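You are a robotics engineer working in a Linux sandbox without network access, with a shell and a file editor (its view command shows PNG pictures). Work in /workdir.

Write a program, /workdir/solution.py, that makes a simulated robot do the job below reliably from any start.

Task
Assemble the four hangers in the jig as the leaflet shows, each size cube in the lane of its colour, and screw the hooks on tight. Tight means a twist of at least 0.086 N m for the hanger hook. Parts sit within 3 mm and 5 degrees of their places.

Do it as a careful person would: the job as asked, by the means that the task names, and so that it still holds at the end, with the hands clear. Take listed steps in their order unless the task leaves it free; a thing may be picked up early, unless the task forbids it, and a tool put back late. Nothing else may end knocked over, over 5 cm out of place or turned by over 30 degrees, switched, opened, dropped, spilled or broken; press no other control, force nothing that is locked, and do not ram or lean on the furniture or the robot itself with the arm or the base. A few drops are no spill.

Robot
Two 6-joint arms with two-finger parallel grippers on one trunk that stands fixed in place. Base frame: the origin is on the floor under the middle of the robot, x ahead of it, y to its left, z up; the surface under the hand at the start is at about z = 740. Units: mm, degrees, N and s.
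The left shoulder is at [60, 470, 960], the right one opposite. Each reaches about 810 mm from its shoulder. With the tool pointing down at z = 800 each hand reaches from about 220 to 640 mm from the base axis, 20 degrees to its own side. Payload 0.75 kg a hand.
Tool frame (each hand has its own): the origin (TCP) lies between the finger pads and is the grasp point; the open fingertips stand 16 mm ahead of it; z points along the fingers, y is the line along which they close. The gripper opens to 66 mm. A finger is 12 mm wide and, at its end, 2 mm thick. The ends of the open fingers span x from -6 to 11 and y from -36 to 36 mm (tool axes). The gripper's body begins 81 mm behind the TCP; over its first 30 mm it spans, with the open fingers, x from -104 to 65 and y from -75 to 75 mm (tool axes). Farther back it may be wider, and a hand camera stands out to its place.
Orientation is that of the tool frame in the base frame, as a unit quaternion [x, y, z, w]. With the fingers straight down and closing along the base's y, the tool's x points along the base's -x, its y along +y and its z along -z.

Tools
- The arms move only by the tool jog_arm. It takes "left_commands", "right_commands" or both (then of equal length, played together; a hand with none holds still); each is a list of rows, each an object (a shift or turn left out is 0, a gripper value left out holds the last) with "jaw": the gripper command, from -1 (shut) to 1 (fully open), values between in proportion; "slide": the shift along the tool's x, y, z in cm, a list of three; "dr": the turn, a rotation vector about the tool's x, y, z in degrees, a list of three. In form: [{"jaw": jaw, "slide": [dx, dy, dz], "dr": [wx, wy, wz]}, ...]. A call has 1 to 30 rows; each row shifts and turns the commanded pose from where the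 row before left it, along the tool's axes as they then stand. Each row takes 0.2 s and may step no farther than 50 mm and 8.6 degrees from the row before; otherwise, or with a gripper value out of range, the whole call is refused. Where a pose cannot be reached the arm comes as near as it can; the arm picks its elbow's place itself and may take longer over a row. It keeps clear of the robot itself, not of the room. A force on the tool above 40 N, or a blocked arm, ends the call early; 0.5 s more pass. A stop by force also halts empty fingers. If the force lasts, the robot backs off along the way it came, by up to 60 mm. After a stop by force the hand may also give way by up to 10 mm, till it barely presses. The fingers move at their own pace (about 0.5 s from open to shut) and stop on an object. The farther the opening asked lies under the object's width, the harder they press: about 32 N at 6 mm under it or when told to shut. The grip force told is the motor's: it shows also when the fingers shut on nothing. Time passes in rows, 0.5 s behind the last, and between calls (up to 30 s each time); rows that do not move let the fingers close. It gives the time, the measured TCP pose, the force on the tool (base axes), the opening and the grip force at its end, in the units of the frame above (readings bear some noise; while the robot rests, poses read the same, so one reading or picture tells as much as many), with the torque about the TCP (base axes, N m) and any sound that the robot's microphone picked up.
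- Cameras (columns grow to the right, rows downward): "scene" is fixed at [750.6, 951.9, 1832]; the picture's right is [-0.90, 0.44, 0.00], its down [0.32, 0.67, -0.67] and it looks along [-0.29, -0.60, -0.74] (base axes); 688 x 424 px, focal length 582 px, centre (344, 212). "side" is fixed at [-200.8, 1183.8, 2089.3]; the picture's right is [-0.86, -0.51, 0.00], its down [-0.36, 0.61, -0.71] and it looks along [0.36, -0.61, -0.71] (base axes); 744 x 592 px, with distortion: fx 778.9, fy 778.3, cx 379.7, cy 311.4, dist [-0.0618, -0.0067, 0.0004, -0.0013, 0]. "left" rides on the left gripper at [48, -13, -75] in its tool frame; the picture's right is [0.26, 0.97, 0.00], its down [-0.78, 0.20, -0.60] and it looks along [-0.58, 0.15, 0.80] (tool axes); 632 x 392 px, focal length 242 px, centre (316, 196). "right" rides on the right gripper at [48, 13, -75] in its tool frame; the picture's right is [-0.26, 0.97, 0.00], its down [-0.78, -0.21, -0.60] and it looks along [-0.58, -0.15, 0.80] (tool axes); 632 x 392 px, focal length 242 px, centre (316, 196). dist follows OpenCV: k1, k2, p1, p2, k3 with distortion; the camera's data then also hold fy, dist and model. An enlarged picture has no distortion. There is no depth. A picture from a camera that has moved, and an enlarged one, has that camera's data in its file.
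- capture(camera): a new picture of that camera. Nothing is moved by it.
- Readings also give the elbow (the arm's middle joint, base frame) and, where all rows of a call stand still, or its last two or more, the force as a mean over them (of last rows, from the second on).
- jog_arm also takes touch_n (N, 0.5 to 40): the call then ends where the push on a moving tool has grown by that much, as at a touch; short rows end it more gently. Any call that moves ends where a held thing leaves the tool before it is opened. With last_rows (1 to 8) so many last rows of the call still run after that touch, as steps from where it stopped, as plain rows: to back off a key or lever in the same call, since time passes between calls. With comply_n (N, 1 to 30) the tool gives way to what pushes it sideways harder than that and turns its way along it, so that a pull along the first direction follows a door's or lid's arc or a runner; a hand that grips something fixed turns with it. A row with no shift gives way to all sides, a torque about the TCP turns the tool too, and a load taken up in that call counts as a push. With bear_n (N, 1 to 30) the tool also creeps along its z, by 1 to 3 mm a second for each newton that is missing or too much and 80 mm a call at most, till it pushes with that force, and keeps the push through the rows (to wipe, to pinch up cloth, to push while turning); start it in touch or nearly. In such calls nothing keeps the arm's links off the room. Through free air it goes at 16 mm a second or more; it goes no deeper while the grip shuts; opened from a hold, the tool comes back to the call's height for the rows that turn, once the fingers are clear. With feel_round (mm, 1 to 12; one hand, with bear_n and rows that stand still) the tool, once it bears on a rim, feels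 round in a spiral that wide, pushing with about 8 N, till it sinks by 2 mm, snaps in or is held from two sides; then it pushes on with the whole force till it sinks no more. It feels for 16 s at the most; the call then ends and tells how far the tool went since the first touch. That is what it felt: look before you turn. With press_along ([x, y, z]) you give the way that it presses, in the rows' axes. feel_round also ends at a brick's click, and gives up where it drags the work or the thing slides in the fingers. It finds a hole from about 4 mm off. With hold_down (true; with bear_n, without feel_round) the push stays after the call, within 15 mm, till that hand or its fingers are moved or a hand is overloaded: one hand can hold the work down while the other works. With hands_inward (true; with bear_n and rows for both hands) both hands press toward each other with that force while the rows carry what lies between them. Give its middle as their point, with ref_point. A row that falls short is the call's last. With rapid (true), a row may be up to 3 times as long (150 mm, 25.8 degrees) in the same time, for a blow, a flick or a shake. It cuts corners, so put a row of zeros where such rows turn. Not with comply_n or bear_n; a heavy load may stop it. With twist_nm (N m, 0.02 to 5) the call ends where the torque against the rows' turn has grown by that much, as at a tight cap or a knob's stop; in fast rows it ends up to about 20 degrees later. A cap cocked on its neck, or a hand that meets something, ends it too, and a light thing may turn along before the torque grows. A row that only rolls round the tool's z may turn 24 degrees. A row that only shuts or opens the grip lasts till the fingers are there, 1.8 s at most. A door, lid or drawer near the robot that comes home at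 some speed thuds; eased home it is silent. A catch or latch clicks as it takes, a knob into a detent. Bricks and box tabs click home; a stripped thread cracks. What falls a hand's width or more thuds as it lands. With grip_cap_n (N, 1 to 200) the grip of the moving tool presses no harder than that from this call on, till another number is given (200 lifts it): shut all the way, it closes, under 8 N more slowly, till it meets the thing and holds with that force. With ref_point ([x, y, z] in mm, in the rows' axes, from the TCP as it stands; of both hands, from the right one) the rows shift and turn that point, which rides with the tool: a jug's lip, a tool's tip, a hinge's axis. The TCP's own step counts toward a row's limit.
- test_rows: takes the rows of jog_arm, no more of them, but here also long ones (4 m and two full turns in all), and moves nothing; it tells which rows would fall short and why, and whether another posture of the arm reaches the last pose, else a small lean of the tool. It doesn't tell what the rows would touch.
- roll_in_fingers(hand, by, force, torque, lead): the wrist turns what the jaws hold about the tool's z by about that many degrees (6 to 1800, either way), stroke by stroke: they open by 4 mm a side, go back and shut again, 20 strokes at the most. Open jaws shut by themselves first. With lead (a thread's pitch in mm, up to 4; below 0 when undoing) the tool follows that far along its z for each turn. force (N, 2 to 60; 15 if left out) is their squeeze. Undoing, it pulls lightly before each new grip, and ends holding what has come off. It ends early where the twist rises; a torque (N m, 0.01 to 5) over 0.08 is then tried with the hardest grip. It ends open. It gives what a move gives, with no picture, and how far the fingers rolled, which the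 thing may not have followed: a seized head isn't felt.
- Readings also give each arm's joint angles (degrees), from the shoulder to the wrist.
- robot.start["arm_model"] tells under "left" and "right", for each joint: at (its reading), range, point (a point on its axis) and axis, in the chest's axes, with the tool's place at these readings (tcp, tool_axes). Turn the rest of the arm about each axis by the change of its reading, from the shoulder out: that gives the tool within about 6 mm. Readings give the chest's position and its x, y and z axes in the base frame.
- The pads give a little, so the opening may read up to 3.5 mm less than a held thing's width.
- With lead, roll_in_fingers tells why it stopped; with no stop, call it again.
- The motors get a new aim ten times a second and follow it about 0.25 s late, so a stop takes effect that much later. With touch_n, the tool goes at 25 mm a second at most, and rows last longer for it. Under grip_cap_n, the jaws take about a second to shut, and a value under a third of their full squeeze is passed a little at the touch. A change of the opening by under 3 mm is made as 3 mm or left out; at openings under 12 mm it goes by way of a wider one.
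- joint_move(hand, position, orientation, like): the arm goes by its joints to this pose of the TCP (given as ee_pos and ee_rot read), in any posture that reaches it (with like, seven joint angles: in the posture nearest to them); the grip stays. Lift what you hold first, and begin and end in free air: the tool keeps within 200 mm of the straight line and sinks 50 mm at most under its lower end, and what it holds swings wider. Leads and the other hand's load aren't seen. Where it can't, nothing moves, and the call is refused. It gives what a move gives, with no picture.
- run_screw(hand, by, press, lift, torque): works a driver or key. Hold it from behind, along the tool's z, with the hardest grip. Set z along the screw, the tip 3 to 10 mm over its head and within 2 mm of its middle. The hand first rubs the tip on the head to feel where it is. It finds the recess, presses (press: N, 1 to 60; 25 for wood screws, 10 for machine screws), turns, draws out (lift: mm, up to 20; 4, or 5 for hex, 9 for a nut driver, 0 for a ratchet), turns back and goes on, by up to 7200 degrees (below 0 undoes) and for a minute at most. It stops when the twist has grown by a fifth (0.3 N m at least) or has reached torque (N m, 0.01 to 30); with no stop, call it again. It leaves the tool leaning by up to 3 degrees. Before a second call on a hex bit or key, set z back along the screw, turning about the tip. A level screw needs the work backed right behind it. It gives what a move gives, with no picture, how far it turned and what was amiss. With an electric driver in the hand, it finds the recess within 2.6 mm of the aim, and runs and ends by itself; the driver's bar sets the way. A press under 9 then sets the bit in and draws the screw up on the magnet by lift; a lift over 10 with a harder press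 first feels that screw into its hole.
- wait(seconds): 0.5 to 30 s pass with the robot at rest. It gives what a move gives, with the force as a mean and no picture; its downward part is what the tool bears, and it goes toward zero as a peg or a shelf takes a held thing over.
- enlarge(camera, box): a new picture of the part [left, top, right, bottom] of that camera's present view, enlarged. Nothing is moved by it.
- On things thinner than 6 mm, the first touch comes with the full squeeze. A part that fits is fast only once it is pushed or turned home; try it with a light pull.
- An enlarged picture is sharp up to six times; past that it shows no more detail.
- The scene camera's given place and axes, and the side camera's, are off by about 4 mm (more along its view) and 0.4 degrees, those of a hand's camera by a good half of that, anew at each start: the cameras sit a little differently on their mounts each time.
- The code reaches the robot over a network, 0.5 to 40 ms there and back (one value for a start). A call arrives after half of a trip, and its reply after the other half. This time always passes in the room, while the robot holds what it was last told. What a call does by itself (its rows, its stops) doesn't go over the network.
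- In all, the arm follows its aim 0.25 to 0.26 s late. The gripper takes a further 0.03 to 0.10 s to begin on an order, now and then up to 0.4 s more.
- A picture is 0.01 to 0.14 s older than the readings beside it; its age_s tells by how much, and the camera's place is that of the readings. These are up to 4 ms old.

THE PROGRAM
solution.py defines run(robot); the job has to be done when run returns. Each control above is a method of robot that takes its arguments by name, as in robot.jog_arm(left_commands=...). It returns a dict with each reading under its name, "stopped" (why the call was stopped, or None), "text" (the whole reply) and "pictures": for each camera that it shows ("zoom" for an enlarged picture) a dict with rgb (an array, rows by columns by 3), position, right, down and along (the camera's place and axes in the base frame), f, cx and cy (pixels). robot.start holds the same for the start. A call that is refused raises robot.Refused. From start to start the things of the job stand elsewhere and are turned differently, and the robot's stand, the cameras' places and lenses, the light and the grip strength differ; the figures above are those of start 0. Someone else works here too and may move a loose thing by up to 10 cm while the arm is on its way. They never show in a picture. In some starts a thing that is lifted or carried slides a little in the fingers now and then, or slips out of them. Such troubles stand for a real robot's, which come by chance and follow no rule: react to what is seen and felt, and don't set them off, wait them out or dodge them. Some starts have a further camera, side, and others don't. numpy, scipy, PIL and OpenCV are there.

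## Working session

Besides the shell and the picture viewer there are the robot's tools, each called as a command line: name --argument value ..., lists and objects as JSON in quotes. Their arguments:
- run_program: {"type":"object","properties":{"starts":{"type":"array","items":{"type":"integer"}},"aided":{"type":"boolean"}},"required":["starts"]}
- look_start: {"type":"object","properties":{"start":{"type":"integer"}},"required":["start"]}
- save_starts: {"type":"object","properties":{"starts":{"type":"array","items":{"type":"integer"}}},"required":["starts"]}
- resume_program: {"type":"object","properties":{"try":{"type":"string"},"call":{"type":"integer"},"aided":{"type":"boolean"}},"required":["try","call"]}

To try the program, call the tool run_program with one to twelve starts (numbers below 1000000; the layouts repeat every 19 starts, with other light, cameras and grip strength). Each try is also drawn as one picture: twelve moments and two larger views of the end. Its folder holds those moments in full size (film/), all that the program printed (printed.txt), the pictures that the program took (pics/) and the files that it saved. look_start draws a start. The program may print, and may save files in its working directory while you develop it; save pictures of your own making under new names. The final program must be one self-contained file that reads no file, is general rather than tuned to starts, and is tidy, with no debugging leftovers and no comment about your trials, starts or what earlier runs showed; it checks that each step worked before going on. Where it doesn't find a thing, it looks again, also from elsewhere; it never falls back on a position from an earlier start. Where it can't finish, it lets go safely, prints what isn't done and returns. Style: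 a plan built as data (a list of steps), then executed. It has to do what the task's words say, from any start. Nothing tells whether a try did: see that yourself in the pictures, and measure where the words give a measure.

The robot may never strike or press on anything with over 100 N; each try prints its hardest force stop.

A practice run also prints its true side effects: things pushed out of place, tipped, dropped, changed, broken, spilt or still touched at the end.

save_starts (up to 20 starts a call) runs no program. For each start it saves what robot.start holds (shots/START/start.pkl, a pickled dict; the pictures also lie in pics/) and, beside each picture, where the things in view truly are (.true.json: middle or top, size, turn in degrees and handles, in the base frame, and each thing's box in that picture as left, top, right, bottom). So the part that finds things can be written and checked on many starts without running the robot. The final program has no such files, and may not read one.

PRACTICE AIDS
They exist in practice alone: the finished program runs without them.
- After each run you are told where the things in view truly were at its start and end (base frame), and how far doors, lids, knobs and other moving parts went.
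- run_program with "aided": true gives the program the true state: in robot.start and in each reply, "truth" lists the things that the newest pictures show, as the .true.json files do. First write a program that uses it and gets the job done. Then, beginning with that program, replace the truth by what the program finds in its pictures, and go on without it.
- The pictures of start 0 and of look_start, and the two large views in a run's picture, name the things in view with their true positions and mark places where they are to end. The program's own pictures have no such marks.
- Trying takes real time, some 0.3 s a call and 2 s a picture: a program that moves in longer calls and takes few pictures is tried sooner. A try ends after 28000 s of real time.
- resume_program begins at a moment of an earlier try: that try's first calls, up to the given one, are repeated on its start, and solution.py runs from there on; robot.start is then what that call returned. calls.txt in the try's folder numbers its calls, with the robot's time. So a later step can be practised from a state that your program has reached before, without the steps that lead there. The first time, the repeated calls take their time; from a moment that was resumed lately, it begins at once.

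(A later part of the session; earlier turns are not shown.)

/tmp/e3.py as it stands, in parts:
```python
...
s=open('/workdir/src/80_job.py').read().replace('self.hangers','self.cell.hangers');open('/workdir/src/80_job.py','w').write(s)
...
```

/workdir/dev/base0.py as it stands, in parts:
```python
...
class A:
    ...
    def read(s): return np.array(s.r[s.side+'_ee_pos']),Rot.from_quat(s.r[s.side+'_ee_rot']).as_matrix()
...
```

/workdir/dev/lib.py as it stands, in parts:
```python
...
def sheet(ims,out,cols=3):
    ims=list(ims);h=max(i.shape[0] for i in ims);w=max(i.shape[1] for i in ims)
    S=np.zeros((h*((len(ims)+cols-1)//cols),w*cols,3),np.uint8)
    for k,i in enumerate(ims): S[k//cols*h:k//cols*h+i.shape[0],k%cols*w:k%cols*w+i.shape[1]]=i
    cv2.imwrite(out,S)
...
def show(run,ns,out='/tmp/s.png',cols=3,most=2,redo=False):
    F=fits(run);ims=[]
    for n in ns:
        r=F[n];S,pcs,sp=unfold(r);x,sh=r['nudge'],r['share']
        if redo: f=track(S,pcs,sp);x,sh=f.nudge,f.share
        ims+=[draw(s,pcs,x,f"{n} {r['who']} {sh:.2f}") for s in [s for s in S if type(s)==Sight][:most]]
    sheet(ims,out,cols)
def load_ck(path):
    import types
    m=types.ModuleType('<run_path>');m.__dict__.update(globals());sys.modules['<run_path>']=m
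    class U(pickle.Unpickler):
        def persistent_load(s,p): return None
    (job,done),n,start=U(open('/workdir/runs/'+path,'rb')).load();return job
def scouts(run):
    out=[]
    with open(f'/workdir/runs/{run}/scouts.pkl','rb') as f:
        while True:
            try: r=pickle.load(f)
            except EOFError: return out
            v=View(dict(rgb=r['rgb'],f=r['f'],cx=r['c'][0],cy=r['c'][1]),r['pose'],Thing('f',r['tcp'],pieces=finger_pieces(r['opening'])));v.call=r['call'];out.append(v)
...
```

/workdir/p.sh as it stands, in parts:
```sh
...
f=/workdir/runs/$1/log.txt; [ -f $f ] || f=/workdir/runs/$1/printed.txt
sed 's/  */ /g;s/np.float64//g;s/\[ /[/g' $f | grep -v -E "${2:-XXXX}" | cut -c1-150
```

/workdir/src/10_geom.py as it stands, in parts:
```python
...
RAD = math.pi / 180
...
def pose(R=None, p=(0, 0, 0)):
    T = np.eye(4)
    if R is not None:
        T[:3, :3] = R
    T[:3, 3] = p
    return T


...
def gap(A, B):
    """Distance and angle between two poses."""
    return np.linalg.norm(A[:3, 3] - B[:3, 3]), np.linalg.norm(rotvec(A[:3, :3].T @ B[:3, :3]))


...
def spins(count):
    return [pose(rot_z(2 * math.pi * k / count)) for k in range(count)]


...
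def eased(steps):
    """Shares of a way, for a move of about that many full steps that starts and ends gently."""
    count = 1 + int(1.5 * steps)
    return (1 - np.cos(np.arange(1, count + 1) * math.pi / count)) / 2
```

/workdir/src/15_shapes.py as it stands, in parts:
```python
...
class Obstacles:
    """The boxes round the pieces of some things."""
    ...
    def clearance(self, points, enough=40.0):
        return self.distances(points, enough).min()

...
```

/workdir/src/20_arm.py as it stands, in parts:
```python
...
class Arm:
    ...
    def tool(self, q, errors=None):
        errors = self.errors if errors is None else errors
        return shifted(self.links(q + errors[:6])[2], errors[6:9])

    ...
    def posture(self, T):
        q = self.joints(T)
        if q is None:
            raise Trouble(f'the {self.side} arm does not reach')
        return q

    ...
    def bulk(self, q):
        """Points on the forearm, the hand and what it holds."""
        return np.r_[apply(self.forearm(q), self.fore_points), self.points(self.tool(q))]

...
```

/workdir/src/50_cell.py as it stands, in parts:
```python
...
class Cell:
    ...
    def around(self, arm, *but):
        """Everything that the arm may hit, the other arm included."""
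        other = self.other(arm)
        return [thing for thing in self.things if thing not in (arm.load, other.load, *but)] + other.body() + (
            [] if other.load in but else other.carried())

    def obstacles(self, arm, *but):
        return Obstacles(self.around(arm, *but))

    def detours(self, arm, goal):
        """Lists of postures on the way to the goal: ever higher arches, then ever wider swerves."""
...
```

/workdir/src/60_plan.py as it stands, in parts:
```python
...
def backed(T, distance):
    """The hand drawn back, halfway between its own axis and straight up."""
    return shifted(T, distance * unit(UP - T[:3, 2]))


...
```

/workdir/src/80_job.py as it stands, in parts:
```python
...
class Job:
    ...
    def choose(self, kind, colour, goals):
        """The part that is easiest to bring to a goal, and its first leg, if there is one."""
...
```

```bash
cd /workdir && cat src/30_sight.py src/35_find.py
```

```text
# ---------------------------------------------------------------- pictures

class View:
    """A picture with the true pose of its camera, and the fingers that stand in it."""

    def __init__(self, picture, T, fingers=None):
        self.rgb = np.asarray(picture['rgb'], np.float32)
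        self.f, self.centre = picture['f'], np.array([picture['cx'], picture['cy']]) - 0.5
        self.size = np.array(self.rgb.shape[1::-1])
        self.pose, self.fingers = T, fingers
        self.layers = {}

    @property
    def eye(self):
        return self.pose[:3, 3]

    def depth(self, points):
        return (points - self.eye) @ self.pose[:3, 2]

    def project(self, points):
        seen = (points - self.eye) @ self.pose[:3, :3]
        return seen[..., :2] / np.maximum(seen[..., 2:], 1) * self.f + self.centre

    def rays(self, pixels):
        flat = (np.asarray(pixels, float) - self.centre) / self.f
        return np.concatenate([flat, np.ones_like(flat[..., :1])], -1) @ self.pose[:3, :3].T

    def shows(self, pixels, border=0):
        return ((pixels > border) & (pixels < self.size - 1 - border)).all(-1)

    def hit(self, pixels, z):
        """Where the pixels' rays meet the level plane at height z."""
        rays = self.rays(pixels)
        return self.eye + rays * ((z - self.eye[2]) / np.minimum(rays[..., 2:], -1e-3))

    def layer(self, name, make):
        if name not in self.layers:
            self.layers[name] = make()
        return self.layers[name]

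    def blurred(self, sigma):
        return self.layer(sigma, lambda: cv2.GaussianBlur(self.rgb, (0, 0), sigma))

    def tint(self, paint):
        return self.layer(paint, lambda: tint(self.blurred(0.7), paint))


def look(arm, target=None, span=None):
    """A picture by the arm's camera; with a target, enlarged to show span (mm) round it."""
    picture, whole = None, arm.whole_view
    if target is not None:
        seen = apply(inv(arm.tcp @ arm.lens), target)
        size = np.array(whole['rgb'].shape[1::-1])
        half = size / 2 * np.clip(span * whole['f'] / max(seen[2], 1) / size[1], 1 / 6, 1)
        middle = np.clip(seen[:2] / max(seen[2], 1) * whole['f'] + [whole['cx'], whole['cy']], half, size - half)
        if half[0] < 0.45 * size[0]:
            frame = np.r_[middle - half, middle + half].tolist()
            picture = arm.robot.enlarge(camera=arm.side, box=frame)['pictures']['zoom']
    picture = picture or arm.robot.capture(camera=arm.side)['pictures'][arm.side]
    return View(picture, arm.tcp @ arm.lens, arm.fingers(arm.tcp))


def tint(rgb, colour):
    """How strongly the pixels lean to a colour: about 0.4 or more for the colour itself, about 0 for all else."""
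    r, g, b = np.moveaxis(rgb, -1, 0)
    lean = {'red': lambda: np.minimum(r - g, r - 2.5 * g + 1.5 * b),
            'yellow': lambda: np.minimum(r - b, g - b - 1.3 * (r - g)),
            'green': lambda: g - np.maximum(r, b),
            'blue': lambda: b - np.maximum(r, g)}[colour]()
    return np.maximum(lean, 0) / (rgb.max(-1) + 30)


def likeness(rgb, paint):
    """From 0 to 1: how much the pixels look like pale wood, or like one of the colours."""
    if paint in COLOURS:
        return ramp(tint(rgb, paint), 0.08, 0.28)
    r, g, b = np.moveaxis(rgb, -1, 0)
    hue = ramp((g - b) / (r + 25), 0.05, 0.14) * ramp((g - b) / (np.maximum(r - b, 0) + 6), 0.33, 0.48) * ramp(r - g, -12, -2)
    return np.maximum(hue, 0.7 * ramp(np.minimum(r, g), 235, 250))


def shades(rgb):
    """Brightness and colour, on scales on which a clear edge is a step of about one."""
    r, g, b = np.moveaxis(np.log(rgb + 14), -1, 0)
    return np.stack([(r + g + b) * 0.8, (r - g) * 5, (g - b) * 5], -1)


def sample(image, pixels):
    flat = pixels.reshape(len(pixels), -1, 2).astype(np.float32)
    return cv2.remap(image, flat[..., 0], flat[..., 1], cv2.INTER_LINEAR).reshape(pixels.shape[:-1] + image.shape[2:])


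# ---------------------------------------------------------------- fitting shapes to pictures

STEPS = 6       # kept as candidates for each point of an outline


def outline(view, pieces, T, spacing=4.0):
    """Points on the outline of the pieces (in their frame), its outward normals in the picture, and their paints."""
    eye = apply(inv(T), view.eye)
    rims = []
    for piece in pieces:
        world, first = apply(T, piece.corners), piece.corners[:3]
        if view.depth(world).min() < 15 or (
                piece.paint == 'hole' and unit(np.cross(*np.diff(first, axis=0))) @ unit(eye - first[0]) < 0.2):
            continue
        pixels = view.project(world)
        order = cv2.convexHull(pixels.astype(np.float32), returnPoints=False)[:, 0]
        a, b = piece.corners[order], piece.corners[np.roll(order, -1)]
        along = pixels[np.roll(order, -1)] - pixels[order]
        lengths = np.linalg.norm(along, axis=1)
        ends = np.cumsum(lengths)
        marks = np.arange(spacing / 2, ends[-1], spacing)
        k = np.searchsorted(ends, marks)
        outward = unit(np.cross(b - eye, a - eye))
        points = b[k] + ((ends[k] - marks) / lengths[k])[:, None] * (a[k] - b[k]) + piece.radius * outward[k]
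        shown = view.shows(view.project(apply(T, points)), 4)
        rims.append((piece, outward, points[shown], unit(along[k][shown, ::-1] * (1, -1)), outward[k][shown]))
    found = [(np.zeros((0, 3)), np.zeros((0, 2)), np.zeros(0, str))]
    for piece, _, points, normals, away in rims:
        probes = points - eye + away * np.linalg.norm(points - eye, axis=1, keepdims=True) * 1.5 / view.f
        free = np.ones(len(points), bool)
        for other, outward, *_ in rims:
            if other is not piece and other.paint == piece.paint and len(outward) > 2:
                free &= (probes @ outward.T).max(1, initial=-math.inf) > other.radius
        found.append((points[free], normals[free], np.full(free.sum(), piece.paint)))
    return [np.concatenate(column) for column in zip(*found)]


def steps_across(view, pixels, normals, paints, reach):
    """The best few steps in the picture along each normal, within reach (pixels): their offsets and strengths."""
    stride = float(np.clip(round(np.median(reach) / 25), 1, 3))
    count = math.ceil(min(reach.max() / stride, 70)) + 8
    offsets = np.arange(-count, count + 1) * stride
    lines = pixels[:, None] + offsets[:, None] * normals[:, None]
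    sideways = 1.5 * stride * normals[:, None, ::-1] * (1, -1)
    rgb = sum(sample(view.blurred(0.6 * stride), lines + k * sideways) for k in (-1, 0, 1)) / 3
    shade = shades(rgb)
    jump = np.linalg.norm(np.roll(shade, 1, 1) - np.roll(shade, -1, 1), axis=2)
    strength = jump ** 2 / (jump ** 2 + 0.2 ** 2)
    within, without = np.roll(rgb, 3, 1), np.roll(rgb, -3, 1)
    for paint in set(paints):
        rows = paints == paint
        if paint == 'wood' or paint in COLOURS:
            strength[rows] *= 0.1 + 0.9 * likeness(within[rows], paint) * (1 - 0.7 * likeness(without[rows], paint))
        elif paint == 'hole':
            strength[rows] *= 1.5 * ramp(shades(without[rows])[..., 0] - shades(within[rows])[..., 0], 0, 1)
        elif paint != 'cone':
            beyond = np.max([np.roll(jump[rows], -k, 1) for k in (4, 5, 6, 7)], axis=0)
            strength[rows] *= 1 - 0.75 * ramp(beyond / (jump[rows] + 0.1), 0.3, 1)
    light = (rgb / 255) ** 1.4 * 255        # the scale on which a blurred edge is steepest at its true place
    jump = np.linalg.norm(np.roll(light, 1, 1) - np.roll(light, -1, 1), axis=2)
    before, after = np.roll(jump, 1, 1), np.roll(jump, -1, 1)
    strength *= (jump > before) & (jump >= after) & (abs(offsets) <= np.minimum(reach, offsets[-9])[:, None]) & view.shows(lines, 3)
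    offsets = offsets + stride * np.clip(0.5 * (after - before) / (2 * jump - before - after + 1e-6), -0.5, 0.5)
    best = np.argsort(-strength, axis=1)[:, :STEPS]
    return np.take_along_axis(offsets, best, 1), np.take_along_axis(strength, best, 1)


@dataclass
class Sight:
    """A view, the pose at which a thing is expected in it, and what may stand in front of the thing."""
    view: View
    pose: np.ndarray
    screens: tuple = ()

    def evidence(self, pieces, x, doubt):
        """For each point of the outline: how it moves with a nudge, where it is found, how surely, and how sharply."""
        view, T = self.view, nudged(self.pose, x)
        points, normals, paints = outline(view, pieces, T)
        shown = ~Obstacles([view.fingers, *self.screens]).hide(view.eye, apply(T, points))
        points, normals, paints = points[shown], normals[shown], paints[shown]
        if not len(points):
            return np.zeros((0, 6)), np.zeros((0, STEPS)), np.zeros((0, STEPS)), np.zeros(0)
        J = slopes(lambda y: (view.project(apply(nudged(self.pose, y), points)) * normals).sum(1), x)
        sharp = np.maximum(0.6, 0.11 * view.f / view.depth(apply(T, points)))
        reach = 2.5 * np.sqrt(((J @ doubt) * J).sum(1)) + 3 * sharp
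        offsets, strengths = steps_across(view, view.project(apply(T, points)), normals, paints, reach)
        return J, offsets + (J @ x)[:, None], strengths, sharp


@dataclass
class Fit:
    nudge: np.ndarray       # of the expected pose
    weight: np.ndarray      # its inverse covariance, from the pictures alone
    agreeing: float         # points of the outline that were found
    sought: int
    score: float            # how likely the fit is, on a log scale, for each point sought

    @property
    def share(self):
        return self.agreeing / max(self.sought, 1)


def track(sights, pieces, spread, tries=48):
    """Fits the pieces to their outlines in the sights. The spread (mm, degrees; own axes) tells how far off they may be."""
    spread = np.array(spread) * [1, 1, 1, RAD, RAD, RAD]
    prior, doubt, x = np.diag(spread ** -2.0), np.diag(spread ** 2), np.zeros(6)
    draws = np.random.default_rng(0).normal(size=(tries, 6))
    draws[0] = 0
    for shrink, count in ((0.09, tries), (0.1, tries // 3), (1, 1)):
        J, found, strengths, sharp = map(np.concatenate, zip(*[sight.evidence(pieces, x, doubt) for sight in sights]))
        if len(J) < 8:
            return Fit(np.zeros(6), np.zeros((6, 6)), 0, len(J), -math.inf)
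        xs = x + draws[:count] @ np.linalg.cholesky(doubt).T
        wide = np.sqrt(((J @ doubt) * J).sum(1))
        products = (J[:, :, None] * J[:, None]).reshape(-1, 36)
        for share in np.r_[0.4 * 0.75 ** np.arange(9), 0, 0, 0]:
            scale = np.hypot(sharp, share * wide)
            near = strengths * np.exp(-0.5 * ((found - (xs @ J.T)[..., None]) / scale[:, None]) ** 2)
            total = near.sum(2) + 0.12
            trust = near / (total * 4 * scale ** 2)[..., None]
            weights = (trust.sum(2) @ products).reshape(-1, 6, 6)
            xs = np.linalg.solve(weights + prior, ((trust * found).sum(2) @ J)[..., None])[..., 0]
        scores = np.log(total).sum(1) - 2 * ((xs @ prior) * xs).sum(1)
        best = np.argmax(scores)
        x, doubt = xs[best], doubt * shrink
    return Fit(x, weights[best], float((1 - 0.12 / total[best]).sum()), len(J), scores[best] / len(J))


def blobs(view, colour, z):
    """Middle and area, on the level plane at z, of each whole blob of a colour."""
    masks = [(view.tint(colour) > level).astype(np.uint8) for level in (0.18, 0.27, 0.36, 0.45)]
    found = []
    for contour in [c for mask in masks for c in cv2.findContours(mask, cv2.RETR_EXTERNAL, cv2.CHAIN_APPROX_NONE)[0]]:
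        if len(contour) >= 8 and view.shows(contour[:, 0], 1).all():
            moments = cv2.moments(view.hit(cv2.convexHull(contour)[:, 0], z)[:, :2].astype(np.float32))
            if moments['m00'] > 1:
                found.append((np.array([moments['m10'] / moments['m00'], moments['m01'] / moments['m00'], z]),
                              moments['m00']))
    return found


# ---------------------------------------------------------------- finding things in pictures

def spot_jig(view):
    """The jig's rough pose, from its row of colour patches; None if fewer than three show."""
    spots = [(LANES[colour], middle) for colour in COLOURS for middle, area in blobs(view, colour, FLOOR_Z)
             if 1200 < area < 4500]
    best = []
    for (lane_a, a), (lane_b, b) in product(spots, spots):
        if lane_b > lane_a and 0.8 < np.linalg.norm(b - a) / (lane_b - lane_a) < 1.25:
            row = sorted({lane: p for lane, p in spots
                          if np.linalg.norm(a + (b - a) * (lane - lane_a) / (lane_b - lane_a) - p) < 15}.items())
            best = max(best, row, key=len)
    if len(best) < 3:
        return None
    across = best[-1][1] - best[0][1]
    R = rot_z(math.atan2(across[1], across[0]))
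    return pose(R, np.mean([p - R @ (lane, 60, 0) for lane, p in best], axis=0))


class LabelSight(Sight):
    """A sight of the jig in which the middles of its white labels count."""

    def middle(self, T, label):
        for half in ((12, 16), (8.5, 13), (8.5, 13)):
            spots = label + np.stack(np.meshgrid(*[np.arange(-h, h + 0.1, 0.4) for h in half], [0]), -1)[:, :, 0]
            pixels = self.view.project(apply(T, spots))
            rgb = sample(self.view.rgb, pixels)
            white = np.maximum(rgb[..., 2] - 1.15 * np.percentile(rgb[..., 2], 45) - 3, 0) * (spots[..., 0] > -127.5)
            label = (spots * white[..., None]).sum((0, 1)) / white.sum() if white.sum() > 1 else label
        extent = np.sqrt(((spots - label) ** 2 * white[..., None]).sum((0, 1)) / max(white.sum(), 1))
        whole = (self.view.shows(pixels, 1).all() and 2.8 < extent[0] < 4.3 and 4.6 < extent[1] < 6.2
                 and (rgb[..., 0] < 0.55 * np.median(rgb[..., 0])).mean() < 0.003)
        return label if whole else None

    def evidence(self, pieces, x, doubt):
        T = nudged(self.pose, x)
        pairs = [(label, seen) for label in LABELS if (seen := self.middle(T, label)) is not None] * 8
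        labels, seen = np.reshape(pairs, (-1, 2, 3)).transpose(1, 0, 2)
        J = slopes(lambda y: self.view.project(apply(nudged(self.pose, y), labels)).ravel(), x)
        found = (self.view.project(apply(T, seen)) - self.view.project(apply(T, labels))).ravel() + J @ x
        return J, np.outer(found, np.ones(STEPS)), np.full((len(J), STEPS), 1 / STEPS), np.full(len(J), 0.6)


def measure_empty_jig(view):
    """The pose of the empty jig and the fit that gave it, in a view whose own pose may be some degrees off."""
    T = spot_jig(view)
    if T is None:
        return None
    for kinds, spread in (((Sight,), (6, 6, 12, 4, 4, 3)), ((Sight, LabelSight), (3, 3, 4, 2, 2, 1))):
        blocks = [Thing('jig', T, pieces=SHAPES['jig'][1:])]
        fit = track([kind(view, T, blocks) for kind in kinds], PATCHES, spread)
        T = nudged(T, fit.nudge)
    return (T, fit) if fit.agreeing > 50 and fit.share > 0.5 else None


def skeleton(corners, spacing):
    """Points along a line through the corners, and its direction at each."""
    corners = np.array(corners, float)
    found = [(a + share * (b - a), unit(b - a)) for a, b in zip(corners, corners[1:])
             for count in [max(1, round(np.linalg.norm(b - a) / spacing))] for share in (np.arange(count) + 0.5) / count]
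    return np.array(found).transpose(1, 0, 2)


# The middle line of a part, how far beside it the ground shows, points just within and past its ends, and a point on its axis.
ENDS = [(0, y, 10) for y in (-116, 116, -134, 134)]
SKELETONS = {
    'bar': (skeleton([(0, -110, 6), (0, 110, 6)], 20), 15, ENDS, 6),
    'yoke': (skeleton([(0, -110, 12), (0, -30, 43), (0, 30, 43), (0, 110, 12)], 20), 19, ENDS, 43),
    'hook': (skeleton([piece.corners[0] for piece in SHAPES['hook'][2:]] + [SHAPES['hook'][-1].corners[1]], 10), 7, [], 17),
}


def presence(view, kind, points):
    """How much the picture looks like that kind of part at the points; below zero where they are not in sight."""
    def make():
        if kind == 'hook':
            grey = shades(view.blurred(0.6))[..., 0]
            found = ramp(cv2.morphologyEx(grey, cv2.MORPH_GRADIENT, np.ones((3, 3))), 0.1, 0.45)
        else:
            found = likeness(view.blurred(0.8), 'wood')
        found = cv2.GaussianBlur(found, (0, 0), 0.8)
        for piece in view.fingers.pieces:
            cv2.fillConvexPoly(found, cv2.convexHull(view.project(apply(view.fingers.pose, piece.corners)).astype(np.int32)), -1)
        found[[0, -1]] = found[:, [0, -1]] = -1
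        return found

    pixels = np.clip(view.project(points) + 0.5, 0, view.size - 1).astype(int)
    return view.layer((kind == 'hook', 'presence'), make)[pixels[..., 1], pixels[..., 0]]


def scan(views, kind, places):
    """Poses at which the pictures may show a part of that kind standing on one of the places, the likeliest first."""
    (line, directions), beside, ends, height = SKELETONS[kind]
    spots = places[:, None] + np.r_[[height * UP], ring(1.6 * beside, height, 8)]
    places = places[np.any([(found[:, 0] > 0.3) & (found[:, 1:].mean(1) < 0.7)
                            for found in (presence(view, kind, spots) for view in views)], axis=0)]
    yaws, scores = degrees(0, 345, 15) if kind == 'hook' else degrees(-90, 85, 5), []
    for R in map(rot_z, yaws):
        points = places[:, None] + np.r_[line, np.reshape(ends, (-1, 3))] @ R.T
        middles = points[:, :len(line)]
        total, count = np.full(points.shape[:2], 0.06), np.full(points.shape[:2], 0.2)
        for view in views:
            aside = beside * unit(np.cross(directions @ R.T, middles - view.eye))
            value, left, right = (presence(view, kind, where) for where in (points, middles + aside, middles - aside))
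            seen = value >= 0
            seen[:, :len(line)] &= np.minimum(left, right) >= 0
            total += seen * np.c_[value[:, :len(line)] * (1 - np.maximum(left, right)), value[:, len(line):][:, :2],
                                  1 - value[:, len(line) + 2:]]
            count += seen
        along, at_ends = np.split(total / count, [len(line)], axis=1)
        scores.append(along.mean(1) * ramp(at_ends, 0.2, 0.55).prod(1))
    best, turn = np.max(scores, axis=0), np.argmax(scores, axis=0)
    while best.max(initial=0) > (0.36 if kind == 'hook' else 0.5):
        index = best.argmax()
        yield flat_pose(places[index], yaws[turn[index]])
        best[np.linalg.norm(places - places[index], axis=1) < 12] = 0


@lru_cache(None)
def face_pattern(text, ink):
    """The middle of a cube's face, at four pixels a millimetre: its label, or its hole if there is no text."""
    pattern = np.zeros((54, 54), np.float32)
    for glyph, (left, right) in zip(text, ((2, 24), (26, 52))):
        drawn = cv2.putText(np.zeros((80, 80), np.uint8), glyph, (10, 65), cv2.FONT_HERSHEY_SIMPLEX, 2, 255, 8)
        x, y, width, height = cv2.boundingRect(drawn)
        pattern[13:42, left:right] = cv2.resize(drawn[y:y + height, x:x + width], (right - left, 29), interpolation=cv2.INTER_AREA)
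    return cv2.GaussianBlur(ink * (pattern if text else cv2.circle(pattern, (27, 27), 13, 255, -1)), (0, 0), 1.2)


def face_score(view, T, colour):
    """How well the picture shows the holes of a cube at this pose, and its labels upright."""
    faces = ([(A, face_pattern(SIZES[colour], -1 if colour == 'yellow' else 1), np.min) for A in spins(4)]
             + [(pose(rot_y(side * 90 * RAD)), face_pattern('', -1), np.max) for side in (-1, 1)])
    marks = np.stack(np.meshgrid([8], np.linspace(-8, 8, 65), np.linspace(8, -8, 65)), -1)[:, 0].transpose(1, 0, 2)
    score = 0.0
    for A, pattern, channel in faces:
        points = apply(T @ A, marks)
        facing, pixels = unit(view.eye - points[32, 32]) @ (T @ A)[:3, 0], view.project(points)
        if (facing > 0.25 and view.shows(pixels, 1).all()
                and not Obstacles([view.fingers]).hide(view.eye, points[8::24, 8::24].reshape(-1, 3)).any()):
            rgb = sample(view.rgb, pixels)
            score += facing * cv2.matchTemplate(rgb.max(2) if colour == 'yellow' else channel(rgb, axis=2), pattern, cv2.TM_CCOEFF_NORMED).max()
    return score


def way_up(view, T, colour):
    """Of the poses that give a cube the same outline as T, the one that its faces show; in doubt T itself."""
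    ways = [np.eye(4), pose(rot_x(math.pi))] + [A @ pose(rot_x(90 * RAD)) for A in spins(4)]
    return T @ max(ways, key=lambda A: face_score(view, T @ A, colour) + 0.06 * (A is ways[0]))


def measure_cube(view, colour, place, screens):
    """The pose of the cube that stands near the place, in plain view; or None."""
    if Obstacles([view.fingers]).hide(view.eye, place + ring(14, 0, 8)).any():
        return None
    starts = [flat_pose(place, yaw) for yaw in degrees(0, 60, 30)]
    fits = [(T, track([Sight(view, T, screens)], cube_pieces(colour)[:1], (4, 4, 1.5, 0.3, 0.3, 12), 24)) for T in starts]
    T, fit = max(fits, key=lambda pair: pair[1].agreeing)
    return way_up(view, nudged(T, fit.nudge), colour) if fit.agreeing > 12 and fit.share > 0.45 else None
```

```bash
cd /workdir && sed -n 80,120p dev/lib.py; cat > /tmp/a.py <<'E'
exec(open('/workdir/dev/lib.py').read())
job=load_ck('036_start12','cube_green_t0')
C=job.cell;A=C.left
log=print
goals=[C.jig.pose@pose(p=(35,0,78))@a for a in spins(4)]
part,leg=job.choose('cube','green',goals)
T=part.pose@leg.grip;T=leg.start@leg.grip
print(A.tcp,A.q/RAD,A.opening)
q=A.posture(backed(T,50));print(q/RAD,T)
room=C.obstacles(A)
print(room.clearance(A.bulk(q)),room.clearance(A.bulk(A.q)))
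for th in C.around(A):
    print(th.kind,Obstacles([th]).clearance(A.bulk(q)),Obstacles([th]).clearance(A.bulk(A.q)))
E
python3 /tmp/a.py
```

```text
        if len(P):
            for p in v.project(P[~Obstacles([v.fingers,*s.screens]).hide(v.eye,P)]): cv2.circle(im,tuple(np.round(p).astype(int)),1,col,-1)
    cv2.putText(im,text,(4,385),0,.6,(0,255,255),2);return im
def show(run,ns,out='/tmp/s.png',cols=3,most=2,redo=False):
    F=fits(run);ims=[]
    for n in ns:
        r=F[n];S,pcs,sp=unfold(r);x,sh=r['nudge'],r['share']
        if redo: f=track(S,pcs,sp);x,sh=f.nudge,f.share
        ims+=[draw(s,pcs,x,f"{n} {r['who']} {sh:.2f}") for s in [s for s in S if type(s)==Sight][:most]]
    sheet(ims,out,cols)
def load_ck(path):
    import types
    m=types.ModuleType('<run_path>');m.__dict__.update(globals());sys.modules['<run_path>']=m
    class U(pickle.Unpickler):
        def persistent_load(s,p): return None
    (job,done),n,start=U(open('/workdir/runs/'+path,'rb')).load();return job
def scouts(run):
    out=[]
    with open(f'/workdir/runs/{run}/scouts.pkl','rb') as f:
        while True:
            try: r=pickle.load(f)
            except EOFError: return out
            v=View(dict(rgb=r['rgb'],f=r['f'],cx=r['c'][0],cy=r['c'][1]),r['pose'],Thing('f',r['tcp'],pieces=finger_pieces(r['opening'])));v.call=r['call'];out.append(v)
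log=lambda *a:print(*a)
def kabsch(a,b):
    ca,cb=a.mean(0),b.mean(0);U,_,V=np.linalg.svd((b-cb).T@(a-ca));R=U@np.diag([1,1,np.linalg.det(U@V)])@V;return pose(R,cb-R@ca)
def kind_of(pcs): return {7:'bar',15:'yoke',3:'cube',11:'hook'}.get(len(pcs))
def carries(run):
    F=fits(run);out=[];last=None
    for n,r in F.items():
        if r['who'] in('<genexpr>','check_hold','<listcomp>') and len(r['pieces']) in (7,15,3,11) and r['spread'][1]==.7:
            if last and last['call']==r['call']: continue
            if not last or any(F[k]['who']=='measure' for k in range(last['n'],n)): out.append([])
            out[-1].append(r);last=r
    return out
def hold_of(r):
    S,pcs,_=unfold(r);k=kind_of(pcs);tcp=S[0].view.fingers.pose
    return k,S,tcp,inv(tcp)@S[0].pose@kabsch(np.concatenate([p.corners for p in SHAPES[k]]),np.concatenate([p.corners for p in pcs])),pcs[0].paintTraceback (most recent call last):
  File "/tmp/a.py", line 2, in <module>
    job=load_ck('036_start12','cube_green_t0')
TypeError: load_ck() takes 1 positional argument but 2 were given
```

```bash
cd /workdir && sed -i "s|load_ck('036_start12','cube_green_t0')|load_ck('036_start12/ck_cube_green_t0.pkl')|" /tmp/a.py && python3 /tmp/a.py
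```

```text
[[ -0.86   0.     0.51 506.13]
 [ -0.     1.    -0.    28.4 ]
 [ -0.51  -0.    -0.86 906.83]
 [  0.     0.     0.     1.  ]] [ 51.51  47.68  49.79 -24.69  65.21  58.24] 27.5
[17.01 50.42 59.47 -4.33 56.22 18.95] [[ -0.97  -0.     0.26 644.1 ]
 [ -0.     1.     0.01 305.14]
 [ -0.26   0.    -0.97 760.76]
 [  0.     0.     0.     1.  ]]
20.381733136645693 32.704640085702295
fixture 40.0 40.0
jig 40.0 40.0
bar 40.0 40.0
bar 40.0 40.0
bar 40.0 32.704640085702295
bar 40.0 40.0
bench 20.381733136645693 40.0
cube 40.0 40.0
cube 40.0 40.0
cube 40.0 37.73008777703727
cube 37.44538865018143 40.0
yoke 40.0 40.0
yoke 40.0 40.0
yoke 40.0 40.0
yoke 40.0 40.0
hook 40.0 40.0
hook 40.0 40.0
hook 40.0 40.0
hook 40.0 40.0
fixture 40.0 40.0
fixture 40.0 40.0
fixture 40.0 40.0
```

```bash
cd /workdir && cat >> /tmp/a.py <<'E'
arm=A;goal=q
ends = [(arm.tool(q), room.clearance(arm.bulk(q))) for q in (arm.q, goal)]
for k,via in enumerate(C.detours(arm,goal)):
    if k>8: break
    path=[]
    for a, b in zip([arm.q] + via, via + [goal]):
        length, angle = gap(arm.tool(a), arm.tool(b))
        path += [a + share * (b - a) for share in eased(max(length / 36, angle / (7 * RAD), abs(b - a).max() / (9 * RAD)))]
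    print(k,[(round(room.clearance(arm.bulk(q),27)-min([26] + [0.8 * tight - 1 + 0.2 * gap(arm.tool(q), T)[0] for T, tight in ends]))) for q in path],[arm.tool(v)[:3,3] for v in via])
E
python3 /tmp/a.py | tail -9 | sed 's/np.float64//g' | cut -c1-260
```

```text
0 [1, -2, -7, 1, 1, -2, -18, -31, -35, -18, -6, -6, 1, 5] []
1 [1, -1, -4, 1, 1, 1, -15, -28, -29, -12, -7, -10, -4, -1, 2, 5] [array([637.56, 305.01, 840.33])]
2 [1, 0, 1, 1, 1, 1, -8, -15, -18, -5, 1, 1, 1, 2, 2, 5] [array([637.56, 305.01, 870.33])]
3 [1, 1, 1, 1, 1, 1, 1, 1, -13, -16, 1, 1, 1, 1, 1, 1, -2, 3, 5] [array([506.13,  28.4 , 910.33]), array([637.56, 305.01, 910.33])]
4 [1, 1, 1, 1, 1, 1, 1, 1, 1, 1, 1, 1, 1, 1, 1, 1, 1, 1, 1, 1, -3, 3, 5] [array([506.13,  28.4 , 960.33]), array([637.56, 305.01, 960.33])]
5 [1, 1, 1, 1, 1, 1, 1, 1, 1, 1, 1, 1, 1, 1, 1, 1, 1, 1, 1, 1, 1, 1, 1, 2, -2, 3, 5] [array([ 506.13,   28.4 , 1010.33]), array([ 628.02,  308.02, 1010.33])]
6 [1, 1, 1, 1, 1, 1, 1, 1, 1, 1, 1, 1, 1, 1, 1, 1, 1, 1, 1, 1, 1, 1, 1, 1, 1, 1, 1, -1, -1, 4, 5] [array([ 487.65,   52.04, 1060.33]), array([ 608.95,  314.04, 1060.33])]
7 [1, 1, 1, 1, 1, 1, 1, 1, 1, 1, 1, 1, 1, 1, 1, 1, 1, 1, 1, 1, 1, 1, 1, 1, 1, 1, 1, 1, 1, 1, 1, 1, -2, 1, 4, 5] [array([ 469.18,   75.68, 1120.33]), array([ 570.81,  326.09, 1120.33])]
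8 [1, 1, 1, 1, 1, 1, 1, 1, 1, 1, 1, 1, 1, -5, -20, -5, 1, 1, 1, 1, 0, 2, 5] [array([506.13,  28.4 , 987.49]), array([583.35, 147.43, 919.34]), array([637.56, 305.01, 890.99])]
```

```bash
cd /workdir && for f in runs/*/log.txt; do grep -H -E "left the tool|slipped out" $f | sed 's/runs.//;s/.log.txt//;s/TROUBLE//;s/the commanded.*//;s/  */ /g' | cut -c1-150; done; echo; ls runs | wc -l; grep -c -E "^ *[0-9]+ +[0-9]+ f[0-9]+ (bar|yoke|cube|hook) [a-z]+: " runs/*/log.txt | awk -F: '{s+=$2} END {print s}'
```

```text
032_start0: 576 441 f256 cube_red the left arm was stopped: stopped in row 14 (left hand): the held thing left the tool; 
032_start0: 588 449 f259 cube_red the cube slipped out of the fingers
032_start0: 1059 796 f326 hook_yellow the right arm was stopped: stopped in row 9 (right hand): the held thing left the tool; 
032_start0: 1200 862 f558 hook_yellow the hook slipped out of the fingers
032_start9: 375 306 f213 bar_blue the left arm was stopped: stopped in row 7 (left hand): the held thing left the tool; 
036_start1: 648 497 f267 cube_red the left arm was stopped: stopped in row 14 (left hand): the held thing left the tool; 
036_start1: 656 505 f270 cube_red the cube slipped out of the fingers
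036_start14: 444 345 f184 yoke_green the right arm was stopped: stopped in row 5 (right hand): the held thing left the tool; 
036_start14: 451 352 f185 yoke_green the yoke slipped out of the fingers

35
215
```

```bash
cd /workdir && grep -n -A26 "cube red: " runs/036_start1/log.txt | head -36 | cut -c1-170; grep -E "^ *49[0-9]" runs/036_start1/moves.txt | cut -c1-150
```

```text
211:  629  486 f261 cube red: left from [339.38 363.07 760.  ] to [311.16 -17.14 844.2 ] tilt 5 5 cost 1.51
212-  639  490 f262    measure cube [ 0.2  -0.56 -0.22] [-0.02  0.04 -0.32] 0.85 146
213-  641  492 f263    measure cube [-0.07 -0.01 -0.07] [-0.02  0.04 -0.05] 0.85 149
214-  645  496 f267    hold cube [0.34 0.02 0.31] [-0.15  0.18 -0.13] 0.76 0.76 201 15.3 
215-  648  497 f267 TROUBLE cube_red the left arm was stopped: stopped in row 14 (left hand): the held thing left the tool; the commanded pose is now the measured one
216-[cube_red_t0 call 498 t 648 cpu 50]
217-  653  502 f267    tour 71 0.62 [ 291.71  157.86 1042.  ]
218-  656  505 f270    spot cube red [327.19  46.43 774.2 ] 577.2275307078526 [0. 0. 1.]
219-  656  505 f270 TROUBLE cube_red the cube slipped out of the fingers
220-[cube_red_t1 call 506 t 656 cpu 51]
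221-  656  506 f270    DRAW IN [321.6  48.4 774.2]
222-  656  506 f270 TROUBLE cube_red the cube is out of reach
223-[cube_red_t2 call 507 t 656 cpu 54]
224-  656  507 f270    DRAW IN [321.6  48.4 774.2]
225-  656  507 f270 TROUBLE cube_red the cube is out of reach
226-[cube_red_t3 call 508 t 656 cpu 58]
227-  656  508 f270 hook blue: right from [ 307.08 -222.38  752.02] to [521.16 -16.74 852.2 ] tilt 25 25 cost 1.65
228-  673  513 f271    measure hook [-0.27 -0.09  0.25] [-0.05 -0.19  0.84] 0.68 487
229-  676  516 f272    measure hook [-0.16 -0.34 -0.37] [-0.11  0.03 -0.1 ] 0.76 594
230-  680  521 f276    hold hook [-0.2  -0.02 -0.01] [-0.09 -0.01 -0.84] 0.73 0.73 629 12.0 
231-  693  525 f280    hold hook [-0.22  0.04  0.44] [-0.17  0.08 -0.75] 0.71 0.71 636 12.0 
232-  696  529 f280    pair 89 -0.05 [16.12 11.49]
233-  696  529 f281    cube under [ 0.27 -0.49 -0.96] [0.05 0.12 0.24] 0.83 245
234-  696  529 f282    stud [-0.57 -0.49  0.01] [0.09 0.08 0.  ] 0.83 63 2
235-  698  532 f286    hold hook [-0.21  0.04  0.51] [-0.18  0.1  -0.81] 0.72 0.72 634 12.0 
236-  701  535 f286    peck [ 0.01 -4.  ] [ 2.25 -5.19  0.64] [1.7 0.1 3.7]
237-  705  540 f286    peck [-0.01  4.  ] [1.65 4.1  0.69] [-3.4 -2.8  4.7]
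 491 l glide   n 7 dt 2.0 q [ 24.3  16.1 129.2  -5.6  36.8 -57. ] miss [-0.19  0.24 -0.27  0.27  0.1  -0.42] mm [ 1.   0.  -0.5] F [-0.4 -0.6  1.3]
 493 l glide   n 3 dt 1.2 q [ 24.3  18.4 129.8  -6.5  33.9 -56.4] miss [-0.08  0.    0.09 -0.21 -0.12 -0.19] mm [ 0.1  0.8 -0.2] F [0.7 0.4 1. ]
 494 l take    n 1 dt 0.9 q [ 24.3  18.4 129.8  -6.   33.8 -56.9] miss [-0.08  0.03  0.12  0.21 -0.2  -0.67] mm [-0.4  0.1 -0.5] F [0.  0.4 0.8]
 495 l glide   n 5 dt 1.5 q [ 24.3  14.  129.4  -5.5  38.4 -57.6] miss [ 0.03 -0.03 -0.06 -0.18 -0.16  0.24] mm [ 1.2 -0.3  0.3] F [-0.2  0.2 -2. ]
 497 l travel  n26 dt 3.7 q [ 45.4  23.7  91.3  -3.5  64.  -90.2] miss [0. 0. 0. 0. 0. 0.] mm [0. 0. 0.] F [-1.9  2.1  0. ]
 499 l glide   n 1 dt 0.7 q [ 45.5  23.8  91.2  -3.6  64.1 -90.2] miss [ 0.02  0.05 -0.1  -0.05  0.07  0.01] mm [ 0.2 -0.2  0.1] F [ 0.1 -0.4  0.4]
```

```bash
cd /workdir && cat > /tmp/a.py <<'E'
exec(open('/workdir/dev/lib.py').read())
ims=[]
for r,k in (('036_start1',-1),('036_start14',-1),('036_start4',0),('036_start12',2),('036_start15',-1),('036_start11',3)):
    S=scouts(r);ims.append(S[k].rgb[...,::-1].astype(np.uint8))
sheet(ims,'/tmp/s.png',3)
E
python3 /tmp/a.py
```

```text
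(no output)
```

View /tmp/s.png

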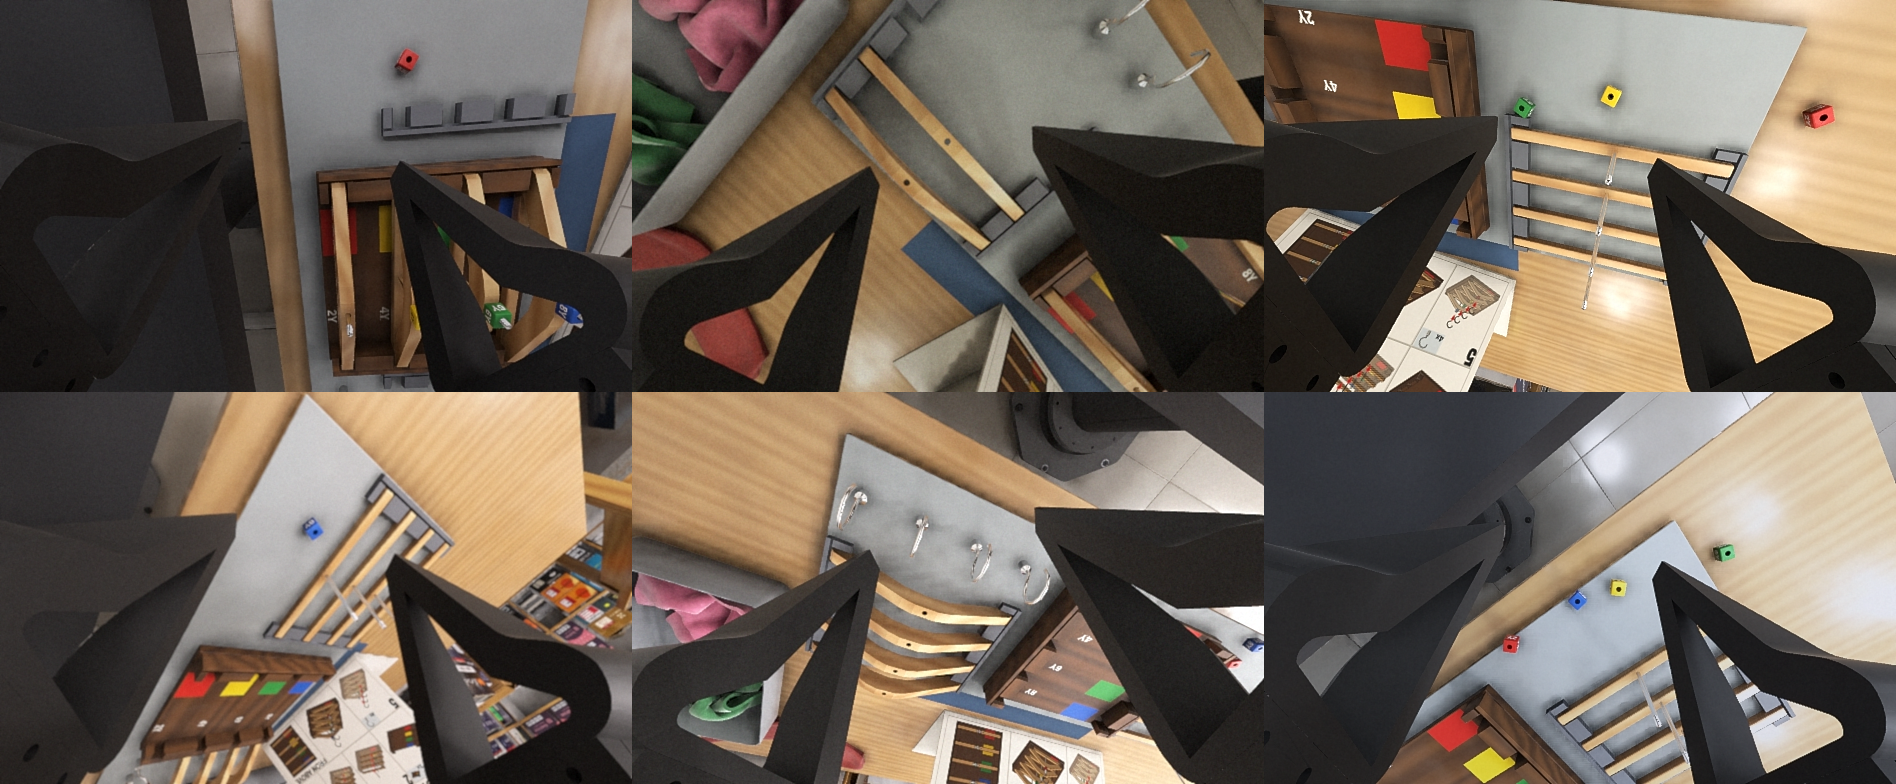

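```bash
cd /workdir && grep -B12 -A3 "not to be seen over" runs/036_start4/log.txt runs/036_start11/log.txt | sed 's/runs.036_//;s/.log.txt//' | cut -c1-170; grep -h " watch " runs/036_start*/log.txt | awk '{print $(NF-1)}' | sort | uniq -c | tr '\n' ' '; cat > /tmp/a.py <<'E'
exec(open('/workdir/dev/lib.py').read())
show('036_start4',[156],most=6,out='/tmp/s.png')
E
python3 /tmp/a.py
```

```text
start4-  336  245 f142    down 6.4 [6.24 3.74 9.65] [-3.1  7.8  4.8]
start4-  337  246 f142    down -2.3 [10.64  3.59  6.19] [-0.6  5.2  9.7]
start4-  339  247 f142    down -3 [10.51  3.82  6.01] [-1.4  7.8  8.3]
start4-  340  248 f142    down -3 [10.72  4.1   5.14] [-0.1  6.8 10.1]
start4-  340  250 f146    hold bar [ -3.47  -3.67 -13.4 ] [-2.33  0.76  0.69] 0.28 0.78 422 4.3 SLID
start4-  340  250 f146    SHORT [ 9.31 -1.3  -7.47]
start4-  340  252 f151    hold bar [ -3.07  -1.1  -14.53] [0.09 0.43 1.61] 0.28 0.74 429 4.3 SLID
start4-  345  254 f151    tour 39 0.79 [ 449.22 -240.71  950.1 ]
start4-  349  256 f153    jig seen [-3.34 -3.01 -0.47] [ 0.05 -0.03  1.55] 0.85 76
start4-  349  258 f153    tour 39 0.49 [ 257.44 -223.81  979.49]
start4-  353  260 f155    jig seen [-2.65 -2.44 -0.11] [0.04 0.03 1.56] 0.84 85
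start4-  353  262 f156    watch [-3.01  4.    6.83] [-0.    0.52 -0.97] 0.31 649
start4:  353  262 f156 TROUBLE bar_red the bar is not to be seen over the jig
start4-[bar_red_t0 call 263 t 353 cpu 31]
start4-  353  265 f161    hold bar [-10.14   0.12   4.06] [0.09 7.93 0.23] 0.36 0.82 765 3.8 SLID
start4-  362  269 f166    hold bar [-9.5   0.26  2.27] [0.05 8.28 0.24] 0.31 0.82 682 3.8 SLID
--
start11-  219  153 f99    down 7.5 [ 3.42  0.42 14.03] [-2.6  5.3  3.9]
start11-  221  154 f99    down 2.0 [6.1  3.21 8.8 ] [-1.1  4.2  5.7]
start11-  222  155 f99    down -3 [8.8  2.99 8.36] [-0.7  4.4  8.3]
start11-  223  156 f99    down -3 [10.15  3.11  7.87] [0.  2.4 9.9]
start11-  223  158 f103    hold bar [ 11.2   -0.81 -16.94] [-0.71 -8.52  1.97] 0.53 0.78 271 4.1 SLID
start11-  223  158 f103    SHORT [23.12  2.15 -9.93]
start11-  223  160 f108    hold bar [ 11.53  -0.37 -17.24] [-0.35 -9.08  2.27] 0.47 0.79 385 4.1 SLID
start11-  228  162 f108    tour 32 0.79 [ 500.92 -245.3   950.11]
start11-  230  164 f110    jig seen [ 0.53 -0.25  0.08] [ 0.11 -0.05 -0.02] 0.82 139
start11-  230  166 f110    tour 32 0.83 [ 613.7  -213.2   950.11]
start11-  234  168 f112    jig seen [ 0.02 -0.08  0.03] [ 0.08 -0.07 -0.06] 0.77 104
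start11-  234  170 f113    watch [-6.53 -0.49 -1.  ] [-0.7   0.3   1.17] 0.28 739
start11:  234  170 f113 TROUBLE bar_green the bar is not to be seen over the jig
start11-[bar_green_t0 call 171 t 234 cpu 20]
start11-  234  173 f118    hold bar [-1.9   0.39  0.04] [ 0.15  0.78 -0.42] 0.69 0.69 519 3.5 
start11-  242  177 f122    hold bar [-2.33  0.48  0.56] [ 0.32  0.79 -0.2 ] 0.74 0.74 404 3.5 
      1 0.28       1 0.31       1 0.58       1 0.61       1 0.62       1 0.63       1 0.65       1 0.66       2 0.67       3 0.68       2 0.69       2 0.7       2 0.71       5 0.72       7 0.73      11 0.74       8 0.75       9 0.76       2 0.77       5 0.78       2 0.79 
```

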